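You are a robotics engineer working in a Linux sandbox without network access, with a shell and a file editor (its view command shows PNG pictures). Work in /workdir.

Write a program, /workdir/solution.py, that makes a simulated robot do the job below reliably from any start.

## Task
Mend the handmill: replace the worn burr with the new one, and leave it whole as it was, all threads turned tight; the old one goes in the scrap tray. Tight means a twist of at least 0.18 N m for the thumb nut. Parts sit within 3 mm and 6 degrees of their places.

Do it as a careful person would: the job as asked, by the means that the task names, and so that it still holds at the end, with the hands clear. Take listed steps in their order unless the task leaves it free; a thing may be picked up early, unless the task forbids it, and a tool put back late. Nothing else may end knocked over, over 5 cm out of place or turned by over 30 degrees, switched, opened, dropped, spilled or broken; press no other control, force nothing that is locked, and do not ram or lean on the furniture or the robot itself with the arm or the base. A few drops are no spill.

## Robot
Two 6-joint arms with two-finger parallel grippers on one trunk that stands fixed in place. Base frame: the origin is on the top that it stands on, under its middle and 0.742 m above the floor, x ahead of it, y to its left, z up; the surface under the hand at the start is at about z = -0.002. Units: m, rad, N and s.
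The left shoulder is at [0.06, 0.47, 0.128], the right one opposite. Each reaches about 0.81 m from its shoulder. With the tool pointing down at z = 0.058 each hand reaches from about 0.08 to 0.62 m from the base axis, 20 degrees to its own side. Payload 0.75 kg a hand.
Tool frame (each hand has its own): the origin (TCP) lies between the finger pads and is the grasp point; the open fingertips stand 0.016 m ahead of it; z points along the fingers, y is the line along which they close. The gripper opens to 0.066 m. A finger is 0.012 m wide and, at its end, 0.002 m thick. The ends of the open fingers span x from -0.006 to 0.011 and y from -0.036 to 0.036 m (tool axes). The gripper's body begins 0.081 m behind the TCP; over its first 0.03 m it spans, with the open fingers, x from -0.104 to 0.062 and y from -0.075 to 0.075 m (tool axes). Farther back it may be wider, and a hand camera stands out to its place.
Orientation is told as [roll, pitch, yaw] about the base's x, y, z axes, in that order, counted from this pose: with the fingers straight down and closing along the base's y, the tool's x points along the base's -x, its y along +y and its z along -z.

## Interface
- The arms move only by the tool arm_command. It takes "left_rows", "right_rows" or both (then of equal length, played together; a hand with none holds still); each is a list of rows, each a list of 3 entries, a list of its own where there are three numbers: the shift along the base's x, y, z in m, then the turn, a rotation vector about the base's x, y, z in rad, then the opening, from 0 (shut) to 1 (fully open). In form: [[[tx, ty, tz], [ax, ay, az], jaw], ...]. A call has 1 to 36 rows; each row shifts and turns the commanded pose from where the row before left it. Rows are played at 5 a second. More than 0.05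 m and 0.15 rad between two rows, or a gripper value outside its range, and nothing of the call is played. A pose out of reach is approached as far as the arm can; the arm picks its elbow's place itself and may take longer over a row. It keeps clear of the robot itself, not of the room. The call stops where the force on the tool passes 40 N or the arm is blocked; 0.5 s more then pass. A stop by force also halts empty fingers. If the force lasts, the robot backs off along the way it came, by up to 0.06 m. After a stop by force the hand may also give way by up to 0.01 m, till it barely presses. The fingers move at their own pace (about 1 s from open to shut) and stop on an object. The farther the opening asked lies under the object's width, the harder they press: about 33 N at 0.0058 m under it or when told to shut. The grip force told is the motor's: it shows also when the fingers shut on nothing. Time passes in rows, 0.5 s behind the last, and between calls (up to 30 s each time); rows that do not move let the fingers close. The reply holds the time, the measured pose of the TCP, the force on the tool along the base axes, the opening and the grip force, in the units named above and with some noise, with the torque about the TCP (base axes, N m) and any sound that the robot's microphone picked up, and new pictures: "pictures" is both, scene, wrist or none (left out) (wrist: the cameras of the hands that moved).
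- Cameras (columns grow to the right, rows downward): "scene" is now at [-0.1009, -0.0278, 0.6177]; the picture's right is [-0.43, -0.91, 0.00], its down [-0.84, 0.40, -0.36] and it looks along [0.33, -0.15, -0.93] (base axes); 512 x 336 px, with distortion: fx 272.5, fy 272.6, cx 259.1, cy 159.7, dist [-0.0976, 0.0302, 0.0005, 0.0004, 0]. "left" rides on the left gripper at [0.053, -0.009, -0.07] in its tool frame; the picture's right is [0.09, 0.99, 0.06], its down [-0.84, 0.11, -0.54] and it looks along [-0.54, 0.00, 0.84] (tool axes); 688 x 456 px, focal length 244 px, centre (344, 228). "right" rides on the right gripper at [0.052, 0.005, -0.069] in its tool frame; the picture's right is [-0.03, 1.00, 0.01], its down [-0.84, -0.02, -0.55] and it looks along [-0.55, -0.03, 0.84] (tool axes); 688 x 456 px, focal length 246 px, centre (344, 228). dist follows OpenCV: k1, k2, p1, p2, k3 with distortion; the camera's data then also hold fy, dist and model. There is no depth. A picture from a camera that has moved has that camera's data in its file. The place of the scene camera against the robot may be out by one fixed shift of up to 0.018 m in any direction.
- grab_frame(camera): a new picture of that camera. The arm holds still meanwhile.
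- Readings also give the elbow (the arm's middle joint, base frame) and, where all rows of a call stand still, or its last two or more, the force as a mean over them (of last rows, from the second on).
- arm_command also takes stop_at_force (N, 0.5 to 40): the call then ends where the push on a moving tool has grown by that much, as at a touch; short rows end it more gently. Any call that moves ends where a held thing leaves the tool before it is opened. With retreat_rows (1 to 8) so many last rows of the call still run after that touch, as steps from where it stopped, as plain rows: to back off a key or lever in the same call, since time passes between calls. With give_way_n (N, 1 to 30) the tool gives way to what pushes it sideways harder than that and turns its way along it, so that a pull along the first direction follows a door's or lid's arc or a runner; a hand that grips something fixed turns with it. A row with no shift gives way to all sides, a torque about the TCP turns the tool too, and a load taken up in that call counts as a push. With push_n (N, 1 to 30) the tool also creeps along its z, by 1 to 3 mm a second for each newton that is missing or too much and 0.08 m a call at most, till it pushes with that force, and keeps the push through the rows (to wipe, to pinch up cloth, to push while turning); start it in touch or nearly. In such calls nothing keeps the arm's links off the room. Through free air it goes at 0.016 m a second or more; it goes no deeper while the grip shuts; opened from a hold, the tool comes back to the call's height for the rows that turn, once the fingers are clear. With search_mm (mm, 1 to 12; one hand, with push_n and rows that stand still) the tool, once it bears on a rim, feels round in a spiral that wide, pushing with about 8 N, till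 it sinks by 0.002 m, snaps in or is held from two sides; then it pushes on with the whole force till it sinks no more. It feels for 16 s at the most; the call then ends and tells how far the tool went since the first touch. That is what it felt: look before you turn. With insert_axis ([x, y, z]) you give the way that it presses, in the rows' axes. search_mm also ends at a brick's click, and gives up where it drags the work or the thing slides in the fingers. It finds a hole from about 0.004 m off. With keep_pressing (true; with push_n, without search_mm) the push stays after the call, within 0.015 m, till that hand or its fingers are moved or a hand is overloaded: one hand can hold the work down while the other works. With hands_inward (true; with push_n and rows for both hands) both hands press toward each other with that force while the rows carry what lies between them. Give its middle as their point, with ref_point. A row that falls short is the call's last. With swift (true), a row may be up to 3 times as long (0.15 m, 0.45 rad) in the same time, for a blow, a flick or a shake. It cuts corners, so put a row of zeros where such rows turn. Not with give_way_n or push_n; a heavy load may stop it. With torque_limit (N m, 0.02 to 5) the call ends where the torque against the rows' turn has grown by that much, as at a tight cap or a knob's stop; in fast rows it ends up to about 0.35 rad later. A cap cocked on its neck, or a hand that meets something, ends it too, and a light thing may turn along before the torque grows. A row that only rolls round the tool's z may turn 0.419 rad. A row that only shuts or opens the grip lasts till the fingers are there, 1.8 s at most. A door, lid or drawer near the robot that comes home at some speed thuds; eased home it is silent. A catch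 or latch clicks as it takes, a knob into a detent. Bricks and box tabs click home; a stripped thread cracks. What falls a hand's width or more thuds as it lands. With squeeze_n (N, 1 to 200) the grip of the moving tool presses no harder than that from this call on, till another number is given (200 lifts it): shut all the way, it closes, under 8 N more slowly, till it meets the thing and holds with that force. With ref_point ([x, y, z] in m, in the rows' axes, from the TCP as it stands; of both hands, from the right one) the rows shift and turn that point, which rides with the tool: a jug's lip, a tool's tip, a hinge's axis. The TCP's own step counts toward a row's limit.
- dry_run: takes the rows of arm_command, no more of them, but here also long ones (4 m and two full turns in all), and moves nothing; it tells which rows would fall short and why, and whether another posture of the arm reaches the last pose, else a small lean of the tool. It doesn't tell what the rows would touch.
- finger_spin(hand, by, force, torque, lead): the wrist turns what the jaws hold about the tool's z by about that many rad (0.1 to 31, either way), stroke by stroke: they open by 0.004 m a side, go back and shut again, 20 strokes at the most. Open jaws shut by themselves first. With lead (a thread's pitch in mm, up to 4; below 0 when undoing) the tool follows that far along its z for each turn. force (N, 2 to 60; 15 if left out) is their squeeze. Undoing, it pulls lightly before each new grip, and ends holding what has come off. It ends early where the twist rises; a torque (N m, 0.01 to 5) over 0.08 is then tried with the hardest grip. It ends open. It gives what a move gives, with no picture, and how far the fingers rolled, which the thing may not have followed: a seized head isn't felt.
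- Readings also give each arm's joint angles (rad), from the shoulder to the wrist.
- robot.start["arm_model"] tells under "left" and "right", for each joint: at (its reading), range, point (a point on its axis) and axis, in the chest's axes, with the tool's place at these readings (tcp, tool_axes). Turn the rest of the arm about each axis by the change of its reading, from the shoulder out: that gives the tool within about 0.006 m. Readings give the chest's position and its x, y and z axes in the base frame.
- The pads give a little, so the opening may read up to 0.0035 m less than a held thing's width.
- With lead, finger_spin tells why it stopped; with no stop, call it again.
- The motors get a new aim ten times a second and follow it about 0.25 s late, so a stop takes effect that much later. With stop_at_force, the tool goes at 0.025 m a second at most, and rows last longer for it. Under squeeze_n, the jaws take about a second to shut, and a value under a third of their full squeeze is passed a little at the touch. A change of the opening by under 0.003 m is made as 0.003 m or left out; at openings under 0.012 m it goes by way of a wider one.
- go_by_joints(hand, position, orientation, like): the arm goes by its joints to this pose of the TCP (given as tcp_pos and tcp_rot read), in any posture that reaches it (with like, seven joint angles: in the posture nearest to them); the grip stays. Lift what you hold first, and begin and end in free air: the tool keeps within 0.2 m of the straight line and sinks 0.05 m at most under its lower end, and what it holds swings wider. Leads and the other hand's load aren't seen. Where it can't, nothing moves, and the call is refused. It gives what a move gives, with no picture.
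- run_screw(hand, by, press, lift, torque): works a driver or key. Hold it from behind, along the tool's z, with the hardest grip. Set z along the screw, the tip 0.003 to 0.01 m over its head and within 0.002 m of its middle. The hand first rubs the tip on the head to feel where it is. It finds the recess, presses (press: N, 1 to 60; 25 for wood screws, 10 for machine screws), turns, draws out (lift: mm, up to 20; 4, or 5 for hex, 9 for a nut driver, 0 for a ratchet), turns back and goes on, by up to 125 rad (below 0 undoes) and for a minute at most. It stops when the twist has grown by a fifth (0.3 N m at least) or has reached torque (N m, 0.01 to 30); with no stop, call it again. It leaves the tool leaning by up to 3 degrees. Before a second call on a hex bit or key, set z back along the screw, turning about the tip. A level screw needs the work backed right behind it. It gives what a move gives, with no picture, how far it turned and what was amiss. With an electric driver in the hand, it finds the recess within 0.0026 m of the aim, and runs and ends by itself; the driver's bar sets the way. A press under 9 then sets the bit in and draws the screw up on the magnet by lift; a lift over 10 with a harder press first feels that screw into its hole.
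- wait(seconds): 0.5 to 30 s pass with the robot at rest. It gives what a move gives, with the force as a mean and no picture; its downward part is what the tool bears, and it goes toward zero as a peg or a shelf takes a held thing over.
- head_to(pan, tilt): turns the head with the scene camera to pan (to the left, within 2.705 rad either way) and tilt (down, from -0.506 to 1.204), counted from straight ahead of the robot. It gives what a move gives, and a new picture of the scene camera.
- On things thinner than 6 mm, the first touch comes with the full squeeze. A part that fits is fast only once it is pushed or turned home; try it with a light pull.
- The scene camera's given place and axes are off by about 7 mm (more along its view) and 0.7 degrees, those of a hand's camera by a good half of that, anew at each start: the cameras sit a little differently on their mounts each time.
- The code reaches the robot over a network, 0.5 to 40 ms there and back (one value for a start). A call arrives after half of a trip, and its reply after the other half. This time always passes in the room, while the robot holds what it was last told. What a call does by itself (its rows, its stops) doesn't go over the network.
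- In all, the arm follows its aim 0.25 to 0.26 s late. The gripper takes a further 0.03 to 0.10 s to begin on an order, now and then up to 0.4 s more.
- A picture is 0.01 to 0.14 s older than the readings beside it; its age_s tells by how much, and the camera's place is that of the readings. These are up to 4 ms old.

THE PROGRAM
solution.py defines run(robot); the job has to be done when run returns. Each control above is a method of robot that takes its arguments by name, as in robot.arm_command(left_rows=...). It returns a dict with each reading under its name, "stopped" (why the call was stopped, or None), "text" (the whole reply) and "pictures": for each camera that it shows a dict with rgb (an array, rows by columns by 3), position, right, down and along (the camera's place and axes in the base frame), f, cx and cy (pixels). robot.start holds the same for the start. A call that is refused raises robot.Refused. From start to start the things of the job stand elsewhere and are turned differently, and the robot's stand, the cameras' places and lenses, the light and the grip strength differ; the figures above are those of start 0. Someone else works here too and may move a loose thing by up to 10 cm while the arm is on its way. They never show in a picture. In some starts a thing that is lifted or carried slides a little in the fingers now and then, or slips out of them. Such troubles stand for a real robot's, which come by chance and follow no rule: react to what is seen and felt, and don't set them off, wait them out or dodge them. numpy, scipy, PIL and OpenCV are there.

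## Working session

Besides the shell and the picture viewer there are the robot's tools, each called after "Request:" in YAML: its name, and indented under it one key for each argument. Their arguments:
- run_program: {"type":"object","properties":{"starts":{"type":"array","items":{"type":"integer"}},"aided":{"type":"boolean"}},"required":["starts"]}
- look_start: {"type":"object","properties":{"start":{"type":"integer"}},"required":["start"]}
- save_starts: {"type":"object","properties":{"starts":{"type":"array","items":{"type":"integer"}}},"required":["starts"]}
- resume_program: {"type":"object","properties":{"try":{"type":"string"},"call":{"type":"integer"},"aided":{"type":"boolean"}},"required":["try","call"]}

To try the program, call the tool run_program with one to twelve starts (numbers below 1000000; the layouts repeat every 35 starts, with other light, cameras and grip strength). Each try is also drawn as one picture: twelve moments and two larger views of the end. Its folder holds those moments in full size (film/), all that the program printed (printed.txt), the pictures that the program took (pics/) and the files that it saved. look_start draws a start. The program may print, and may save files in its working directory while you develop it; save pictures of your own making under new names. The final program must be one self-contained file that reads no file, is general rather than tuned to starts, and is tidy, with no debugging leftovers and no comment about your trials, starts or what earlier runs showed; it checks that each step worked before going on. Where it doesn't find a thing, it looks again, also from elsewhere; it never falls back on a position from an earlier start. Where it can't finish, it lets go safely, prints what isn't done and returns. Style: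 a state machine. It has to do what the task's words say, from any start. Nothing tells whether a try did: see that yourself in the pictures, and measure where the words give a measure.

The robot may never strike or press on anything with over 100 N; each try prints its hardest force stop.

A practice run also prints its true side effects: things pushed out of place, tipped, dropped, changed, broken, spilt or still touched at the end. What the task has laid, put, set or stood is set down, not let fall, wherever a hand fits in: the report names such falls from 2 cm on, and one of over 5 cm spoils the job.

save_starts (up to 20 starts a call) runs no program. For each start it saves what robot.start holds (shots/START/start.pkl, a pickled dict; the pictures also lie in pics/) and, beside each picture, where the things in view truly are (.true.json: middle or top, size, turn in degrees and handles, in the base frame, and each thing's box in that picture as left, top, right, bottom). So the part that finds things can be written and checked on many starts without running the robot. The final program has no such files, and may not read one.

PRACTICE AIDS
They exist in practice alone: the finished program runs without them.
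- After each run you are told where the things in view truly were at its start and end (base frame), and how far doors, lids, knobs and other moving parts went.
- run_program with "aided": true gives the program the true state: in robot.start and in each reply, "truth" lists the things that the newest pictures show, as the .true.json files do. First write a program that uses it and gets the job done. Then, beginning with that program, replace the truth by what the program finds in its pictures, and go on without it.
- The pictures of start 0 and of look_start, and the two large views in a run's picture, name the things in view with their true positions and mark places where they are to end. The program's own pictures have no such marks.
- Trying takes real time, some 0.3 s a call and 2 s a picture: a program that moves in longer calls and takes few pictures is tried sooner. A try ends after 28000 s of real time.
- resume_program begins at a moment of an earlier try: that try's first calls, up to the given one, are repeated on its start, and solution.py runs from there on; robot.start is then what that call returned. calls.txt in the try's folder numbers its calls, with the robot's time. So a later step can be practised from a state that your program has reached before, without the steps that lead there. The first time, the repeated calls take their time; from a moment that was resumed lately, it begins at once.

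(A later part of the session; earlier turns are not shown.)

```bash
cd /workdir && cat src/e_bench.py
```

```text
# ---------------------------------------------------------------------------- the bench

Column = namedtuple("Column", "x y radius top")
POLE = Column(0, 0, 0.026, 0.7)
SHOULDERS = np.array([[0.06, 0.47], [0.06, -0.47]])
HEAD_POSES = ((0.0, 1.12), (-0.6, 1.15), (0.6, 1.15))
SURE = 0.5


class Bench:
    """What is known of the things on the table, and the looks that keep it up to date."""

    def __init__(self, robot):
        self.link, self.calibration = Link(robot), Calibration()
        self.arms = {side: Arm(self.link, side, self.calibration) for side in ("left", "right")}
        self.parts = make_parts()
        self.nut, self.crank, self.hopper, self.runner, self.worn, self.new = self.parts
        self.table = self.tray = None
        self.bystanders = []
        self.scene_error = frame()

    @property
    def unit(self):
        return self.calibration.unit

    @property
    def level(self):
        return self.calibration.mill[2, 3]

    def on_spindle(self, height):
        return self.calibration.mill @ shift(z=height * self.unit)

    def holder(self, part):
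        if part.place == ON_MILL:
            return self.on_spindle(part.seat)
        return self.arms[part.side].pose() if part.place == IN_HAND else frame()

    def pose(self, part):
        return self.holder(part) @ part.pose

    def middle(self, part):
        x, _, top = part.bulk[-1]
        return apply(self.pose(part), np.array([x, 0, top]) * self.unit / 2)

    def note(self, part, place, pose):
        part.place = place
        part.pose = inverse(self.holder(part)) @ pose

    def body(self, part):
        return Body(part.pieces, self.unit)

    def mill_body(self, parts=()):
        return Body(MILL_BASE + [(piece, at + [0, 0, part.seat]) for part in parts for piece, at in part.pieces],
                    self.unit)

    def others(self, *parts):
        return [part for part in self.parts if part.place != LOST and part not in parts]

    def solids(self, *without, mill=True):
        """All that may block a camera's sight, as (body, pose) pairs."""
        return ([(self.body(part), self.pose(part)) for part in self.others(*without)]
                + [(fingers(arm.gap()), arm.pose()) for arm in self.arms.values()]
                + [(self.mill_body(), self.calibration.mill)] * mill)

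    def resting(self, part, axes):
        """The pose in which a part, turned like that, lies on a floor with its middle over the origin."""
        points = apply(axes, self.body(part).edges(np.zeros(3))[0])
        low, high = points.min(0), points.max(0)
        return shift(*-(low + high)[:2] / 2, -low[2]) @ axes if lean(axes) > 0.01 else frame()

    def footprint(self, part, pose):
        """A part as upright columns."""
        slope = np.sin(lean(pose))
        return [Column(*middle[:2], radius, middle[2] + slope * radius)
                for x, radius, top in np.array(part.bulk) * self.unit
                for middle in apply(pose, [(x, 0, top), (x, 0, top / 2), (x, 0, 0)][:3 if lean(pose) > 0.2 else 1])]

    def columns(self, *without):
        """All that a hand has to keep clear of, but for the robot's pole."""
        def column(pose, x, y, radius, top):
            x, y, top = apply(pose, np.array([x, y, top]) * self.unit)
            return Column(x, y, radius * self.unit, top)

        mill = self.calibration.mill
        found = [Column(0, 0, 0.058, 0.07),
                 column(mill, 0, 0, 4, SPINDLE_TOP), column(mill, 0, 0, 58, 65), column(mill, 0, 0, 72, 9)]
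        for x, y in SHOULDERS:
            found += [Column(x, y, 0.07, 0.2), Column(x, y, 0.115, 0.07)]
        for x, y in product((1, -1), repeat=2):
            found += [column(mill, 40 * x, 40 * y, 25, 64), column(mill, 55 * x, 48 * y, 26, 9)]
        for part in self.others(*without):
            found += self.footprint(part, self.pose(part)) if part.place != IN_HAND else []
        if self.tray is not None:
            found += [Column(*apply(self.tray, [0.029 * i, 0.024 * j, 0])[:2], 0.002, self.level + 0.022)
                      for i, j in product(range(-2, 3), repeat=2) if 2 in (abs(i), abs(j))]
        return np.array(found + self.bystanders)

    # The scene camera

    def scene(self, head=HEAD_POSES[0]):
        picture = self.link.call("head_to", pan=head[0], tilt=head[1])["pictures"]["scene"]
        return View(picture, self.scene_error @ camera_pose(picture))

    def spot_mill(self):
        """Finds the mill roughly, and returns the view that shows it."""
        for head in HEAD_POSES:
            view = self.scene(head)
            fit = view.search(self.mill_body(self.others()), np.array([0.22, 0, 0]), (0.2, 0.36), 1)[0]
            if fit.quality > 0.38:
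                self.calibration.start_at(upright(fit.pose))
                return view
        raise Trouble("the mill is not to be seen")

    def map_table(self, view, spotted):
        """Sets the scene camera right by the mill, and notes the tray and what else stands there."""
        body, mill = self.mill_body(self.others()), self.calibration.mill
        rough = shift(*spotted[:3, 3]) @ turn(z=heading(mill))
        sight = (rough - view.pose)[:3, 3]
        poses = np.concatenate([variations(shift(*sight * share) @ rough, view.pose, 0, 0, 0, *[span(0.006, 0.002)] * 2, 0)
                                for share in span(0.12, 0.01)])
        seen = view.fit(body, rough, rough, [0.015] * 3 + [0.03] * 3, poses).pose
        error = shift(*(mill - seen)[:3, 3])
        self.scene_error, view.pose, view.blockers = error @ self.scene_error, error @ view.pose, self.solids()
        self.table = table = TableMap(view, self.level + 0.01)
        strange = table.seen & ~table.bare & ~table.near(mill, 0.115)
        if self.find_tray(view):
            strange &= ~table.near(self.tray, 0.09)
        depths = table.depth(table.without_specks(strange, 0.036))
        self.bystanders = []
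        for (x, y, _), depth in zip(table.points[::4, ::4].reshape(-1, 3), depths[::4, ::4].flat):
            if depth:
                flat = x < 0.06 or norm(SHOULDERS - [x, y], axis=1).min() < 0.19
                top = 0.012 if flat else min(0.15 + 1.4 * depth, 0.29)
                self.bystanders.append(Column(x, y, 0.004, self.level + top))

    def find_tray(self, view):
        view.blockers = self.solids()
        pose = TableMap(view, self.level + 0.018).tray()
        if pose is not None:
            self.tray = pose
        return pose is not None

    def candidates(self, part, view, middle, half, rests=(0,)):
        """Fits of a part that may lie anywhere in a field on the table, best first."""
        view.blockers = self.solids(part)
        middle = np.array([*middle, self.level])
        return ranked(fit for rest in rests
                      for fit in view.search(self.body(part), middle, half, part.ways, self.resting(part, turn(x=rest)))
                      if fit.quality > 0.35 and self.could_be(part, view, fit.pose))

    def could_be(self, part, view, pose):
        """No other part is known to be at that pose, and of the burrs only the worn one is rusty."""
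        red, green, _ = np.median(view.colours(apply(pose, ring(19, 12)[:, :3] * self.unit)), axis=0)
        return (all(apart(pose, self.pose(other)) > 0.025 for other in self.others(part))
                and (part.pieces is not BURR or (red > 1.35 * green) == (part is self.worn)))

    def shows_teeth(self, burr, view):
        """Whether ridges run outward on the face of a burr that is up."""
        pose = self.pose(burr)
        rows = np.vstack([ring(radius, 12.4 * (lean(pose) < 1)) for radius in (16, 18, 20, 22)]) * self.unit
        pixels, ahead = (view.project(apply(pose, rows[:, :3] + step * rows[:, 3:])) for step in (0, 1))
        self.dbg = np.mean(view.match(pixels, (ahead - pixels) / norm(ahead - pixels, axis=1)[:, None], 3)[1] > 0.4)
        return self.dbg > 0.15

    # The cameras on the hands

    def hand_view(self, arm):
        picture = self.link.picture(arm.side)
        if arm.camera is None:
            arm.place_camera(picture)
        if arm.camera is None:
            raise Trouble(f"the {arm.side} camera does not show its fingers")
        return View(picture, arm.pose() @ arm.camera)

    def sight_mill(self, arm, view, near):
        """Corrects the arm's readings, if the view shows the mill near that pose."""
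        landmarks = [part for part in self.parts if part.landmark]
        view.blockers = self.solids(*landmarks, mill=False)
        poses = variations(near, view.pose, 0, 0, 0, *[span(0.005, 0.00125)] * 3)
        fit = view.fit(self.mill_body(landmarks), near, shift(*arm.pose()[:3, 3]), [0.015] * 3 + [0.003] * 3, poses)
        if fit.quality > SURE:
            self.calibration.add(arm, inverse(fit.pose) @ view.pose, fit.weight)
            view.pose = arm.pose() @ arm.camera
        return fit.quality > SURE

    def first_look(self, arm):
        """Seeks the whole mill widely: first its hopper, then the rest about that."""
        view = self.hand_view(arm)
        view.blockers = self.solids(*self.parts, mill=False)
        near, aside = self.pose(self.hopper), span(0.045, 0.002)
        hopper = view.fit(self.body(self.hopper), near, near, [0.04] * 3 + [0.03] * 3,
                          variations(near, view.pose, 0, 0, 0, aside, aside, span(0.045, 0.005)), tries=5)
        if hopper.pose is None:
            return False
        rim, tilts = upright(hopper.pose @ shift(z=HOPPER_TOP * self.unit)), span(0.12, 0.015)
        fits = []
        for quarter in range(4):
            near = rim @ turn(z=quarter * np.pi / 2) @ shift(z=-(self.hopper.seat + HOPPER_TOP) * self.unit)
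            fits.append(view.fit(self.mill_body(self.others()), near, rim, [0.1] * 3 + [0.01] * 3,
                                 variations(near, rim, tilts, tilts, span(0.18, 0.03), 0, 0, 0)))
        seen = ranked(fits)[0].pose
        if not self.calibration.sightings:
            quarters = round(heading(inverse(self.calibration.mill) @ seen) / (np.pi / 2))
            self.calibration.start_at(self.calibration.mill @ turn(z=quarters * np.pi / 2))
        return abs(heading(inverse(self.calibration.mill) @ seen)) < 0.5 and self.sight_mill(arm, view, seen)

    def find_on_spindle(self, part, view):
        """Seeks a part on or just over its seat, turned any way. True if it is there."""
        view.blockers = self.solids(part)
        body, seat = self.body(part), self.on_spindle(part.seat)
        poses = ranked(view.best(body, seat @ turn(z=yaw) @ turn(y=droop), 0, 0, span(0.2, 0.02), 0, 0, span(0.013, MM))
                       for yaw in span(np.pi / part.ways + 0.2, 0.4) for droop in (0, 0.05, 0.1))
        fit = ranked(view.refine(body, pose, pose, seat, [0.03, 0.03, 0.1, 0.0003, 0.0003, 0.003])
                     for pose, _, _ in poses[:4])[0]
        if fit.quality > SURE:
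            self.note(part, ON_MILL, fit.pose)
        return fit.quality > SURE

    def measure(self, part, view, reach=0.005):
        """Brings a part's pose up to date. True if the view shows it within that reach."""
        view.blockers = self.solids(part)
        near, shifts, tilts = self.pose(part), span(reach, 0.00125), span(30 * reach, 0.03)
        if part.place == IN_HAND:
            pivot = self.holder(part) @ shift(0.003, 0, 0.01) @ turn(y=np.arctan2(part.pose[0, 2], part.pose[2, 2]))
            spread = [0.015, 0.06, 0.06, 0.003, 0.0007, 0.003]
            poses = variations(near, pivot, 0, tilts, 0, shifts, 0, shifts)
        elif part.tipped:
            pivot, spread = shift(*self.middle(part)), [0.05] * 3 + [0.005, 0.005, 0.003]
            poses = variations(near, pivot, 0, 0, span(0.04, 0.04), shifts, shifts, shifts)
        else:
            loose = part is self.crank and part.place == ON_MILL
            pivot = near = upright(near)
            aside = 0.001 if part is self.nut and part.place == ON_MILL else 0.005
            spread = [0.015, 0.1 if loose else 0.015, 0.1, aside, aside, 0.003]
            poses = variations(near, pivot, 0, tilts if loose else 0, span(0.04, 0.04), shifts, shifts, shifts)
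        fit = view.fit(self.body(part), near, pivot, spread, poses)
        if fit.quality > 0.45:
            self.note(part, part.place, fit.pose)
        return fit.quality > 0.45


# ---------------------------------------------------------------------------- planning

FINGERTIPS = np.array([0.0035, 0, 0.0154])
Righting = namedtuple("Righting", "strain rest grips")


def hand_balls(gap=Arm.FULL_GAP):
    """The hand as balls: x, y, z in the tool's frame, and radius."""
    paired = np.array([[0.004, gap / 2, 0.008, 0.005], [0.002, gap / 2 + 0.011, -0.03, 0.014],
                       [0, 0.055, -0.09, 0.025]])
    return np.vstack([paired, paired * [1, -1, 1, 1], [0.058, 0, -0.085, 0.028], [-0.078, 0, -0.118, 0.028],
                      [0, 0, -0.14, 0.045], [0, 0, -0.2, 0.045]])


def clearances(tool, balls, columns):
    """How far each ball that rides on the tool is from the nearest of some upright columns."""
    middles = apply(tool, balls[:, :3])[:, None]
    x, y, radius, top = np.array(columns).T
    aside, above = np.hypot(middles[..., 0] - x, middles[..., 1] - y) - radius, middles[..., 2] - top
    distance = np.where(np.minimum(aside, above) > 0, np.hypot(aside, above), np.maximum(aside, above))
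    return distance.min(1) - balls[:, 3]


def circle(count):
    return [turn(z=2 * np.pi * index / count) for index in range(count)]


def vantage(target, tilt, distance):
    """The tool pose from which the camera, facing along the target's x, sees it below the fingers."""
    seen_at = np.array([0.052, 0, -0.07]) + distance * np.array([-0.4, 0, 0.92])
    return target @ turn(y=-tilt) @ frame(DOWN) @ shift(*-seen_at)


class Pilot:
    """Chooses poses that suit an arm, and takes it there clear of everything."""

    def __init__(self, bench, arm):
        self.bench, self.arm, self.chain = bench, arm, arm.chain

    def strain(self, tool, columns, lift=0.04, gap=Arm.FULL_GAP):
        """How awkward a tool pose is from which the arm must also rise; infinite if impossible."""
        balls = hand_balls(gap)
        tips = balls[:, 2] > 0
        room = np.min([clearances(tool, balls, columns), clearances(tool, balls, [POLE]) - 0.018,
                       apply(tool, balls[:, :3])[:, 2] - balls[:, 3] - self.bench.level + (balls[:, 2] > -0.05)], axis=0)
        q = self.arm.posture(tool) if np.all(room > -0.006 * tips) else None
        if q is None or self.arm.posture(shift(z=lift) @ tool, q) is None:
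            return np.inf
        folded = 0.16 - norm((apply(tool, [0, 0, -0.2]) - self.chain.points[0])[:2])
        slack = np.minimum(q - self.chain.limits[:, 0], self.chain.limits[:, 1] - q).min()
        return norm([q[3] / 0.7, q[5] / 2.5, *np.maximum(0.03 - room, 0) / 0.012, max(folded, 0) / 0.025,
                     max(0.2 - slack, 0) / 0.05, min(room.min(), 0) / MM]) ** 2

    def easiest(self, *choices):
        """The easiest tool pose of several lists, of which the earlier are preferred."""
        columns = self.bench.columns()
        strain, tool = min(((self.strain(tool, columns, 0.02) + 3 * rank, tool)
                            for rank, tools in enumerate(choices) for tool in tools), key=lambda pair: pair[0])
        if strain == np.inf:
            raise Trouble(f"the {self.arm.side} hand has no room there")
        return tool

    def face_mill(self, swing, tilt, distance):
        """Goes to look at the mill, from about that far round as seen from the shoulder."""
        middle = shift(*self.bench.on_spindle(140)[:3, 3])
        bearing = self.chain.bearing(middle[:3, 3])
        self.travel(self.easiest(*([vantage(middle @ turn(z=bearing + swing + side * aside), tilt + more, distance)
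                                    for side in (1, -1) for more in (0, aside / 2)] for aside in (0, 0.3, 0.6, 0.9))))

    def face_table(self, x, y):
        """Goes to look down at a place on the table, past what the hand holds."""
        target = shift(x, y, self.bench.level + 0.01)
        beyond, distances = (0.07, (0.25, 0.32)) if self.arm.load else (0.0, (0.2, 0.25, 0.32))
        self.travel(self.easiest(*([vantage(target @ way @ shift(x=beyond), 0.1, distance) for way in circle(12)]
                                   for distance in distances)))

    def grip(self, hold, side, tilt=None):
        """The tool's pose, in a part's frame, to grip it from one side."""
        line, tips = (shift(*np.array(place) * self.bench.unit) for place in ((hold.x, 0, 0), hold.tips))
        tilt = hold.tilts[0] if tilt is None else tilt
        return line @ side @ tips @ turn(y=-tilt) @ frame(DOWN) @ shift(*-FINGERTIPS)

    def seating(self, part, grip, columns):
        """The strain of putting the part on the mill with a grip, and the best way round for it."""
        seat, lift = self.bench.on_spindle(part.seat), (SPINDLE_TOP + 25 - part.seat) * self.bench.unit
        ways = circle(part.ways)
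        strains = [self.strain(seat @ way @ grip, columns, lift, part.hold.opening)
                   + (index > 0 and part is not self.bench.new) for index, way in enumerate(ways)]
        return min(strains), ways[np.argmin(strains)]

    def righting(self, part, grip):
        """How a grip lets a tipped part be laid down: on its next rest toward upright, or so nearly
        that it settles there. Failing that as it lay, but handy for a better grip, which is told too."""
        side = turn(z=np.arctan2(-grip[0, 1], grip[1, 1]))
        forward, _, up = (inverse(side) @ grip)[:3, 2]
        tilt, way, goal = np.arctan2(forward, -up), np.sign(forward), np.pi / 2 * (abs(part.tipped) > 2)
        for short in 0, 0.1, 0.2, 0.3:
            rest = self.bench.resting(part, turn(y=way * (goal + short)) @ inverse(side))
            body = hand_balls()[hand_balls()[:, 2] < -0.05]
            if abs(tilt) < goal + short + 0.95 and np.all(apply(rest @ grip, body[:, :3])[:, 2] > body[:, 3] + 0.006):
                return Righting(30 * short, rest, [grip])
        return Righting(40, self.bench.resting(part, turn(y=way * abs(part.tipped)) @ inverse(side)),
                        [grip, self.grip(part.hold, side, way * (abs(part.tipped) - 0.7))])

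    def plan_grip(self, part):
        """A grip that suits the part both where it is and where it has to go."""
        columns, pose = self.bench.columns(part), self.bench.pose(part)
        pose = pose if part.tipped else upright(pose)
        lift = (SPINDLE_TOP + 25 - part.seat) * self.bench.unit if part.place == ON_MILL else 0.04
        best, least = None, np.inf
        for side, tilt in product(circle(part.hold.sides), part.hold.tilts):
            grip = self.grip(part.hold, side, tilt)
            askew = abs((pose @ grip)[2, 1]) * part.hold.opening / 0.005
            strain = askew ** 2 + self.strain(pose @ grip, columns, lift, part.hold.opening)
            if strain < least:
                strain += self.righting(part, grip).strain if part.tipped else 2 * self.seating(part, grip, columns)[0]
            if strain < least:
                best, least = grip, strain
        if best is None:
            raise Trouble(f"there is no way to grip the {part.name}")
        return best

    def plan_parking(self, part, table):
        """A pose on the bare table for the part in the hand that leaves room for the larger ones to come."""
        bench, grip = self.bench, inverse(part.pose)
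        points, depths = table.points[::2, ::2], table.depth(table.bare)[::2, ::2]
        depths = np.minimum(depths, points[..., 0] + 0.025)
        for later in bench.hopper, bench.runner, bench.crank:
            if later.place == ON_MILL and later.side == part.side and bench.worn.place == ON_MILL:
                pose = self.best_place(later, frame(), [self.grip(later.hold, frame())], points, depths)
                for x, y, radius, _ in bench.footprint(later, pose):
                    depths = np.minimum(depths, norm(points[..., :2] - [x, y], axis=2) - radius)
        _, rest, grips = self.righting(part, grip) if part.tipped else (0, frame(), [grip])
        return self.best_place(part, rest, grips, points, depths)

    def best_place(self, part, rest, grips, points, depths):
        """The pose for a part that best suits some grips, on a grid of points each so far from all else."""
        def misfit(margin):
            return np.where(margin < 0.01, np.inf, np.maximum((0.032 - margin) / 0.008, (margin - 0.032) / 0.04) ** 2)

        bench, shoulder = self.bench, self.chain.points[0, :2]
        columns, mill, places = bench.columns(), bench.calibration.mill, points[..., :2]
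        costs = ((norm(places - (mill[:2, 3] + shoulder) / 2, axis=2) / 0.2) ** 2
                 + (np.maximum(norm(places - shoulder, axis=2) - 0.42, 0) / 0.025) ** 2
                 + (np.maximum(0.12 - places[..., 0], 0) / 0.06) ** 2)
        costs[abs(places[..., 1]) > 0.37] = np.inf
        if part.side == bench.new.side:
            for pose in mill, bench.pose(bench.new), frame(), mill if bench.tray is None else bench.tray:
                costs += (np.maximum(0.19 - norm(places - pose[:2, 3], axis=2), 0) / 0.025) ** 2
        hopes = costs + misfit(np.minimum(depths - bench.footprint(part, frame())[0].radius, 0.032))
        best, least = None, 80
        for index in zip(*np.unravel_index(np.argsort(hopes, axis=None), hopes.shape)):
            for way in circle(18) if hopes[index] < least - 0.5 else ():
                pose = shift(*points[index]) @ way @ rest
                margin = min(depths[abs(places[:, 0, 0] - x).argmin(), abs(places[0, :, 1] - y).argmin()] - radius
                             for x, y, radius, _ in bench.footprint(part, pose))
                cost = costs[index] + misfit(margin)
                for grip in grips:
                    cost += self.strain(pose @ grip, columns, 0.1, part.hold.opening) if cost < least else 0
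                if cost < least:
                    best, least = pose, cost
        if best is None:
            raise Trouble(f"there is no room to set the {part.name} down")
        return best

    def sweep(self, start, end, balls):
        """An eased path between two postures that swings out round the robot's pole."""
        whole = np.array([self.chain.forward(q)[1] @ (end - start) for q in np.linspace(start, end, 5)])
        count = int(max(norm(whole[:, 3:], axis=1).max() / 0.02, norm(whole[:, :3], axis=1).max() / 0.075)) + 3
        path = start + np.sin(np.linspace(0, np.pi / 2, count))[:, None] ** 2 * (end - start)

        def room(q):
            return clearances(self.chain.forward(q)[0], balls, [POLE]).min()

        least = min(0.045, room(start), room(end)) - MM
        for q in path:
            while room(q) < least:
                q[0] -= 0.005
        return path

    def balls(self):
        part = self.arm.load
        if part is None:
            return hand_balls(self.arm.gap())
        points = apply(part.pose, self.bench.body(part).edges(np.array([0.1, 0, -1]))[0][::7])
        return np.vstack([hand_balls(self.arm.gap()), np.c_[points, np.zeros(len(points))]])

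    def travel(self, goal):
        """Goes up as far as needed, across, and down to the goal."""
        arm, columns, balls = self.arm, self.bench.columns(), self.balls()
        start = arm.pose()
        ends, postures = [start, goal], [arm.joints(), arm.posture(goal)]
        if postures[1] is None:
            raise Trouble(f"the {arm.side} arm cannot reach there")
        best, most = None, 0.002
        for height in np.arange(min(start[2, 3], goal[2, 3]), 0.4, 0.015):
            for index, end in enumerate(ends):
                raised = shift(z=height - end[2, 3]) @ end
                q = arm.posture(raised, postures[index]) if height > end[2, 3] else None
                if q is not None:
                    ends[index], postures[index] = raised, q
            path = self.sweep(*postures, balls)
            errors = np.linspace(*[arm.calibration.error(arm.stance(q)) for q in postures], len(path))
            room = min(clearances(moved(self.chain.forward(q)[0], error), balls, columns).min()
                       for q, error in zip(path, errors))
            if room > most + MM:
                best, most = (*ends, path), room
            if room > 0.025:
                break
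        if best is None:
            raise Trouble(f"the {arm.side} arm finds no clear way")
        first, last, path = best
        if first is not start:
            arm.glide(first, 0.015)
        arm.drive(path)
        if last is not goal:
            arm.glide(goal, 0.015)

    def rest(self):
        """Draws the hand up beside its shoulder, out of the other's way and the camera's."""
        x, y, _ = self.chain.points[0]
        goal = shift(x, y, 0.35) @ turn(z=-0.5 * np.sign(y)) @ shift(x=0.19) @ frame(DOWN)
        if norm(offset(goal, self.arm.pose())[3:]) > 0.04:
            self.travel(goal)
```

```bash
cd /workdir && cat src/f_job.py
```

```text
# ---------------------------------------------------------------------------- the job

ASPECTS = ((0, 0.3, 0.25), (0.6, 0.25, 0.21), (-0.6, 0.25, 0.21), (0, 0.7, 0.2), (0, 0.05, 0.2))
TIGHT = 0.18
CRANK_LEAD = 0.03
PITCH = 1.15 * MM / (2 * np.pi)
NUDGES = MM * np.array([(0, 0), (0, 0), (1.8, 0), (-1.8, 0), (0, 1.8), (0, -1.8),
                        (2.5, 2.5), (-2.5, -2.5), (2.5, -2.5), (-2.5, 2.5)])


class Job:
    """The state machine. Each state does one step, checks it, and returns the next state."""

    def __init__(self, robot):
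        self.bench = bench = Bench(robot)
        self.pilots = {side: Pilot(bench, arm) for side, arm in bench.arms.items()}
        upper = [bench.nut, bench.crank, bench.hopper, bench.runner]
        self.moves = ([(part, ON_TABLE) for part in upper] + [(bench.worn, IN_TRAY)]
                      + [(part, ON_MILL) for part in [bench.new] + upper[::-1]])
        self.part, self.goal = bench.new, None
        self.grip = None
        self.troubles = self.inspections = 0

    @property
    def pilot(self):
        return self.pilots[self.part.side]

    @property
    def arm(self):
        return self.pilot.arm

    def run(self):
        state = self.survey
        while state:
            try:
                state = state()
            except Trouble as trouble:
                print(f"Trouble: {trouble}.")
                self.troubles += 1
                if isinstance(trouble, Slipped):
                    self.bench.note(self.part, LOST, self.bench.pose(self.part))
                    self.arm.load = None
                state = self.recover if self.troubles <= 6 else self.give_up

    # States

    def survey(self):
        """Finds the mill, the tray and the new burr, and measures both arms against the mill."""
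        bench = self.bench
        view = bench.spot_mill()
        spotted = bench.calibration.mill
        bench.map_table(view, spotted)
        for side in ("left", "right"):
            self.take_turn()
            pilot, seen = self.pilots[side], 0
            for aspect in ASPECTS:
                pilot.face_mill(*aspect)
                seen += bench.first_look(pilot.arm)
            if seen < 3:
                raise Trouble(f"the {side} camera does not make out the mill")
        bench.map_table(view, spotted)
        self.locate()
        self.take_turn()
        bench.map_table(bench.scene(), bench.calibration.mill)
        return self.choose

    def choose(self):
        """Turns to the next move."""
        if not self.moves:
            return self.inspect
        self.part, self.goal = self.moves[0]
        self.troubles = 0
        self.take_turn(self.part.side)
        return self.seek if self.part is self.bench.crank and self.over_spindle() else self.approach

    def seek(self):
        """Looks for a part that may have moved: first on the mill, if it was there last."""
        bench, part = self.bench, self.part
        for aspect in ASPECTS[:3] if self.over_spindle(0.2) and self.height() > 60 else ():
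            self.pilot.face_mill(*aspect)
            if bench.find_on_spindle(part, self.look()):
                if part is bench.crank:
                    bench.runner.pose = turn(z=heading(part.pose))
                return self.approach
        self.locate()
        return self.approach

    def approach(self):
        """Brings the open fingers over the part and sees that it is still there."""
        bench, part = self.bench, self.part
        self.grip = self.pilot.plan_grip(part)
        if part is bench.nut and part.place == ON_MILL:
            self.grip = self.stroke(undoing=self.goal != ON_MILL)[0]
        self.arm.open(part.hold.opening)
        self.pilot.travel(self.at_grip(self.hover()))
        view = self.look()
        if not bench.measure(part, view, 0.008):
            if not part.landmark:
                bench.note(part, LOST, bench.pose(part))
            raise Trouble(f"the {part.name} is not where it was")
        if part is bench.new and not part.tipped and not bench.shows_teeth(part, view):
            part.pose, part.tipped = part.pose @ bench.resting(part, turn(x=np.pi)), np.pi
            return self.approach
        return self.take

    def take(self):
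        """Closes the fingers on the part."""
        bench, arm, part = self.bench, self.arm, self.part
        arm.settle(self.at_grip(self.hover() - 0.012), 2 * MM, 4 * MM)
        arm.glide(self.at_grip(0.008))
        if not bench.measure(part, self.look()):
            raise Trouble(f"the {part.name} is not between the fingers")
        if part is bench.nut and part.place == ON_MILL:
            return self.screw_down if self.goal == ON_MILL else self.unscrew
        if part.hold.tips[2] < 0 and part.place != ON_MILL:
            arm.touch_down(self.at_grip(0.009))
        else:
            arm.settle(self.at_grip())
        self.squeeze()
        self.hold()
        return self.align if part is bench.crank and bench.nut.place == ON_MILL else self.lift

    def unscrew(self):
        """Undoes the nut stroke by stroke, until it follows a light pull."""
        bench, arm, nut = self.bench, self.arm, self.part
        angle = self.stroke(undoing=True)[1]
        for count in range(int(90 / angle)):
            self.regrip_nut(look=count % 3 == 2)
            arm.screw(bench.calibration.mill, angle, angle * PITCH)
            nut.pose = shift(z=angle * PITCH) @ nut.pose
            low = arm.pose()
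            arm.glide(shift(z=0.011) @ low, learn=False)
            if arm.pose()[2, 3] > low[2, 3] + 0.005:
                bench.note(nut, ON_MILL, arm.pose() @ inverse(self.grip))
                self.hold()
                return self.lift
            arm.glide(low, learn=False)
            arm.open(nut.hold.opening)
            arm.roll(angle)
        raise Trouble("the thumb nut does not come off")

    def lift(self):
        """Draws the part straight up, off the spindle if it is on it."""
        rise = 0.04
        if self.over_spindle():
            rise = (SPINDLE_TOP + 20 - self.height()) * self.bench.unit
        goal = shift(z=rise) @ self.arm.pose()
        self.arm.glide(goal, learn=False)
        if self.arm.pose()[2, 3] < goal[2, 3] - 0.008 - 0.15 * rise:
            self.arm.glide(self.arm.pose(), learn=False)
            raise Trouble(f"the {self.part.name} does not come up")
        self.arm.settle(goal, 6 * MM, 6 * MM)
        self.see_load()
        if self.part.tipped or self.goal == ON_TABLE:
            return self.park
        return self.scrap if self.goal == IN_TRAY else self.mount

    def park(self):
        """Sets the part down on a bare place of the table, more upright if it had tipped over."""
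        view = self.bench.scene()
        view.blockers = self.bench.solids()
        self.set_down(self.pilot.plan_parking(self.part, TableMap(view, self.bench.level)))
        return self.release

    def scrap(self):
        """Sets the worn burr down in the middle of the tray."""
        middle = shift(*self.locate_tray()[:2, 3], self.bench.level + 0.004)
        tools = [middle @ way @ inverse(self.part.pose) for way in circle(24)]
        self.set_down(self.pilot.easiest(tools) @ self.part.pose)
        return self.release

    def mount(self):
        """Threads the part on the spindle and feels it down to its seat."""
        bench, arm, part = self.bench, self.arm, self.part
        way = self.pilot.seating(part, inverse(part.pose), bench.columns())[1]
        if part is bench.nut:
            way = turn(z=heading(self.stroke(undoing=False)[0] @ part.pose))
        if part is bench.crank:
            way = turn(z=wrap(heading(bench.runner.pose), np.pi / 2))

        def tool(height, nudge=(0, 0)):
            return shift(*nudge) @ bench.on_spindle(height) @ way @ inverse(part.pose)

        self.pilot.travel(tool(SPINDLE_TOP + 20))
        for gate in part.gates:
            for nudge in NUDGES:
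                arm.settle(tool(gate + 10), 1.5 * MM, 3 * MM)
                self.see_load()
                arm.settle(tool(gate + 4, nudge), 0.8 * MM, 3 * MM)
                if part is bench.nut:
                    arm.glide(tool(gate - 7, NUDGES[self.troubles]), 0.003, learn=False)
                    return self.start_thread
                arm.glide(tool(gate - 12, nudge), 0.003, learn=False)
                if self.height() > gate - 5:
                    arm.wiggle(tool(gate - 12, nudge))
                if self.height() < gate - 4.5:
                    break
                arm.glide(shift(z=0.008) @ arm.pose(), learn=False)
            else:
                raise Trouble(f"the {part.name} does not go on")
        if self.height() > part.seat + 1.5:
            arm.wiggle(tool(part.seat - 5))
        return self.align if part is bench.crank else self.release

    def align(self):
        """Turns the crank to point the way it did, less what the nut will drag it along."""
        for _ in range(3):
            askew = heading(inverse(self.bench.calibration.mill) @ self.bench.pose(self.part)) - CRANK_LEAD
            if abs(askew) > 0.01:
                self.arm.screw(self.bench.calibration.mill, -askew, step=0.05)
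        return self.release

    def start_thread(self):
        """Gives the nut its first turn, and pulls lightly to feel that the thread has taken."""
        arm, angle = self.arm, self.stroke(undoing=False)[1]
        arm.screw(self.bench.calibration.mill, -angle, -angle * PITCH, torque_limit=0.2)
        low, height = arm.pose(), self.height()
        arm.glide(shift(z=0.011) @ low, learn=False)
        if arm.pose()[2, 3] > low[2, 3] + 0.005:
            raise Trouble("the thumb nut has not caught its thread")
        arm.glide(low, learn=False)
        arm.open(self.part.hold.opening)
        self.bench.note(self.part, ON_MILL, self.bench.on_spindle(height))
        arm.roll(-angle)
        return self.screw_down

    def screw_down(self):
        """Runs the nut down stroke by stroke until it bears on the crank."""
        arm, nut = self.arm, self.part
        self.grip, angle = self.stroke(undoing=False)
        for count in range(int(90 / angle)):
            self.regrip_nut(look=count % 3 == 0)
            start = arm.joints()[5]
            bears = arm.screw(self.bench.calibration.mill, -angle, -angle * PITCH, torque_limit=0.1)
            turned = start - arm.joints()[5]
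            nut.pose = shift(z=-turned * PITCH) @ nut.pose
            arm.open(nut.hold.opening)
            arm.roll(-turned)
            if bears and self.height() < nut.seat + 3:
                return self.tighten
        raise Trouble("the thumb nut does not come to bear")

    def tighten(self):
        """Turns the nut on in small steps until its twist is well over what is asked."""
        def twist():
            self.arm.screw(self.bench.calibration.mill, -0.025)
            return self.arm.twist()

        friction = np.median([twist() for _ in range(7)])
        self.regrip_nut(look=True)
        twists, most = [0, 0], 0
        while most < 1.75 * TIGHT and len(twists) < 38:
            twists.append(twist() - friction)
            most = max(most, np.mean(twists[-3:]))
        if most < 1.35 * TIGHT:
            raise Trouble("the thumb nut is not tight yet")
        print(f"The thumb nut took a twist of {most:.2f} N m.")
        return self.release

    def release(self):
        """Lets go of the part and lifts the fingers over it."""
        arm, part = self.arm, self.part
        arm.glide(arm.pose(), learn=False)
        self.bench.note(part, ON_TABLE if part.tipped else self.goal, self.bench.pose(part))
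        arm.open(part.hold.opening)
        arm.glide(shift(z=self.hover()) @ arm.pose())
        return self.seek if part.tipped else self.check

    def check(self):
        """Sees that the part stays where it belongs."""
        bench, part = self.bench, self.part
        if not bench.measure(part, self.look(), 0.008):
            bench.note(part, LOST, bench.pose(part))
            raise Trouble(f"the {part.name} did not stay where it was put")
        if part.place == ON_MILL and not self.seated(part):
            raise Trouble(f"the {part.name} is not on its seat")
        if part.place == IN_TRAY and apart(self.locate_tray(), part.pose) > 0.028:
            raise Trouble(f"the {part.name} is not in the scrap tray")
        self.moves.pop(0)
        return self.choose

    def inspect(self):
        """Looks the whole mill over. The crank may have turned along with the nut."""
        bench = self.bench
        self.part, self.moves = bench.crank, [(bench.crank, ON_MILL), (bench.nut, ON_MILL)]
        self.seek()
        if self.seated(bench.crank):
            self.moves = []
            return self.finish
        self.inspections += 1
        return self.approach if self.inspections < 3 else self.finish

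    def recover(self):
        """Gets the hand clear and takes the move up again."""
        if self.goal is None:
            return self.survey
        if self.arm.load:
            return self.lift
        self.back_off()
        return self.seek if self.part.place == LOST else self.approach

    def give_up(self):
        """Sets down what the hand holds, and lets go."""
        self.goal = ON_TABLE
        with suppress(Trouble):
            if self.arm.load:
                self.lift()
                self.park()
                self.release()
        with suppress(Trouble):
            if self.arm.load:
                self.arm.touch_down(self.arm.pose(), 0.3)
        with suppress(Trouble):
            self.back_off()
        return self.finish

    def finish(self):
        """Draws both hands back and tells how things stand."""
        for pilot in self.pilots.values():
            with suppress(Trouble):
                pilot.rest()
        for part, goal in self.moves:
            print(f"Not done: putting the {part.name} {goal}; it is {part.place}.")
        if not self.moves:
            print("The handmill is mended.")

    # Steps that the states share

    def take_turn(self, side=None):
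        """Draws back the hands that are not on that side."""
        for pilot in self.pilots.values():
            if pilot.arm.side != side:
                pilot.rest()

    def back_off(self):
        self.arm.open(self.part.hold.opening)
        with suppress(Trouble):
            self.arm.glide(self.arm.pose() @ shift(z=-0.03), learn=False)

    def look(self):
        """A view from the hand, set right by the mill unless the refitted hopper covers that."""
        bench = self.bench
        view = bench.hand_view(self.arm)
        if self.over_spindle() and (bench.hopper.landmark or bench.hopper.place != ON_MILL):
            bench.sight_mill(self.arm, view, bench.calibration.mill)
        return view

    def guesses(self):
        """Places to look for the part: where it was, what has changed or resembles it, and round the mill."""
        bench, part = self.bench, self.part
        if self.goal and self.height() < 60:
            yield bench.middle(part)[:2]
        if self.goal:
            self.take_turn()
            view = bench.scene()
            view.blockers = bench.solids(part)
            yield from islice(TableMap(view, bench.level + 0.01).changes(bench.table), 3)
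        for head in HEAD_POSES if self.goal is None else ():
            for fit in bench.candidates(part, bench.scene(head), (0.2, 0), (0.24, 0.42))[:2]:
                yield fit.pose[:2, 3]
        for way in circle(6):
            yield apply(bench.calibration.mill @ way, [0, 0.11, 0])[:2]

    def locate(self):
        """Looks for the part on the table. Where its hand cannot reach, the other takes over."""
        bench, part = self.bench, self.part
        for guess in self.guesses():
            side = min(self.pilots, key=lambda side: norm(self.pilots[side].chain.points[0, :2] - guess)
                       - 0.1 * (side == part.side))
            self.take_turn(side)
            try:
                self.pilots[side].face_table(*guess)
            except Trouble:
                continue
            view = bench.hand_view(bench.arms[side])
            fits = bench.candidates(part, view, guess, (0.12, 0.12))
            fits = ranked(fits + bench.candidates(part, view, guess, (0, 0), part.rests[1:]))
            if fits and fits[0].quality > SURE:
                part.side, part.tipped = side, min(part.rests, key=lambda rest: abs(rest - lean(fits[0].pose)))
                return bench.note(part, ON_TABLE, fits[0].pose)
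        raise Trouble(f"the {part.name} is not to be seen")

    def locate_tray(self):
        """Looks at the tray from the hand: where it was last, else where the scene camera finds it."""
        bench = self.bench
        for head in (None, *HEAD_POSES):
            if bench.find_tray(bench.scene(head)) if head else bench.tray is not None:
                self.pilot.face_table(*bench.tray[:2, 3])
                if bench.find_tray(bench.hand_view(self.arm)):
                    return bench.tray
        raise Trouble("the scrap tray is not to be seen")

    def hover(self):
        """The rise from the grip that takes the fingertips well over the part."""
        pose = self.bench.pose(self.part)
        tips = apply(pose @ self.grip, FINGERTIPS)
        return 0.02 + max(top - tips[2] for x, y, radius, top in self.bench.footprint(self.part, pose)
                          if norm(tips[:2] - [x, y]) < radius + 0.025)

    def at_grip(self, rise=0.0):
        """The tool's pose so far over its grip: straight over it, or drawn back if the part has tipped."""
        pose = self.bench.pose(self.part)
        tool = pose @ self.grip
        if self.part.tipped:
            return tool @ shift(z=rise / tool[2, 2])
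        return frame((upright(pose) @ self.grip)[:3, :3], tool[:3, 3] + [0, 0, rise])

    def height(self):
        """The height of the part's foot, in the mill's mm."""
        return (self.bench.pose(self.part)[2, 3] - self.bench.level) / self.bench.unit

    def over_spindle(self, within=0.025):
        return apart(self.bench.pose(self.part), self.bench.calibration.mill) < within

    def seated(self, part):
        bench = self.bench
        askew = wrap(heading(part.pose), 2 * np.pi / part.ways) if part in (bench.new, bench.crank) else 0
        clamped = part is bench.crank and bench.nut.place == ON_MILL
        off, droop = (3.6 * MM, 0.17) if part is bench.crank else (2.8 * MM, 0.07)
        return abs(askew) < 0.085 and (clamped or norm(part.pose[:3, 3]) < off and lean(part.pose) < droop)

    def squeeze(self):
        self.arm.shut()
        slack = self.part.hold.width * self.bench.unit - self.arm.gap()
        if not -1.5 * MM < slack < 4.5 * MM or self.arm.gap() < 0.3 * MM:
            raise Trouble(f"the fingers missed the {self.part.name}")

    def hold(self):
        """Notes the part as held, in the middle between the pads."""
        part = self.part
        self.bench.note(part, IN_HAND, self.bench.pose(part))
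        part.pose = shift(y=-(part.pose @ self.grip)[1, 3]) @ part.pose
        part.landmark, self.arm.load = False, part

    def see_load(self):
        """Measures how the part sits in the fingers."""
        view = self.look()
        if not self.bench.measure(self.part, view):
            self.bench.measure(self.part, view, 0.015)

    def set_down(self, pose):
        """Lowers the part at a pose until what is under it holds the hand back."""
        arm, part = self.arm, self.part
        self.pilot.travel(shift(z=0.03) @ pose @ inverse(part.pose))
        self.see_load()
        arm.touch_down(shift(z=0.01) @ pose @ inverse(part.pose))

    def stroke(self, undoing):
        """The grip on the nut from which the wrist has the longest free turn, and that turn."""
        bench, pilot = self.bench, self.pilot
        seat, columns = bench.on_spindle(bench.nut.seat), bench.columns(bench.nut, bench.crank)
        angles = pilot.chain.bearing(seat[:3, 3]) - heading(seat) + span(2.8, 0.1)
        grips = [pilot.grip(bench.nut.hold, turn(z=angle)) for angle in angles]
        barred = [-1, *np.flatnonzero([pilot.strain(seat @ grip, columns) == np.inf for grip in grips]), len(grips)]
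        first, last = max(zip(np.add(barred, 1), np.subtract(barred[1:], 1)), key=lambda run: run[1] - run[0])
        if last - first < 10:
            raise Trouble("there is no room to turn the thumb nut")
        return grips[first if undoing else last], angles[last] - angles[first]

    def regrip_nut(self, look):
        nut = self.part
        if look:
            self.bench.measure(nut, self.look())
        nut.pose = shift(z=np.clip(nut.pose[2, 3], 0, (SPINDLE_TOP - nut.seat) * self.bench.unit))
        self.arm.settle(self.at_grip())
        self.squeeze()


def run(robot):
    Job(robot).run()
```

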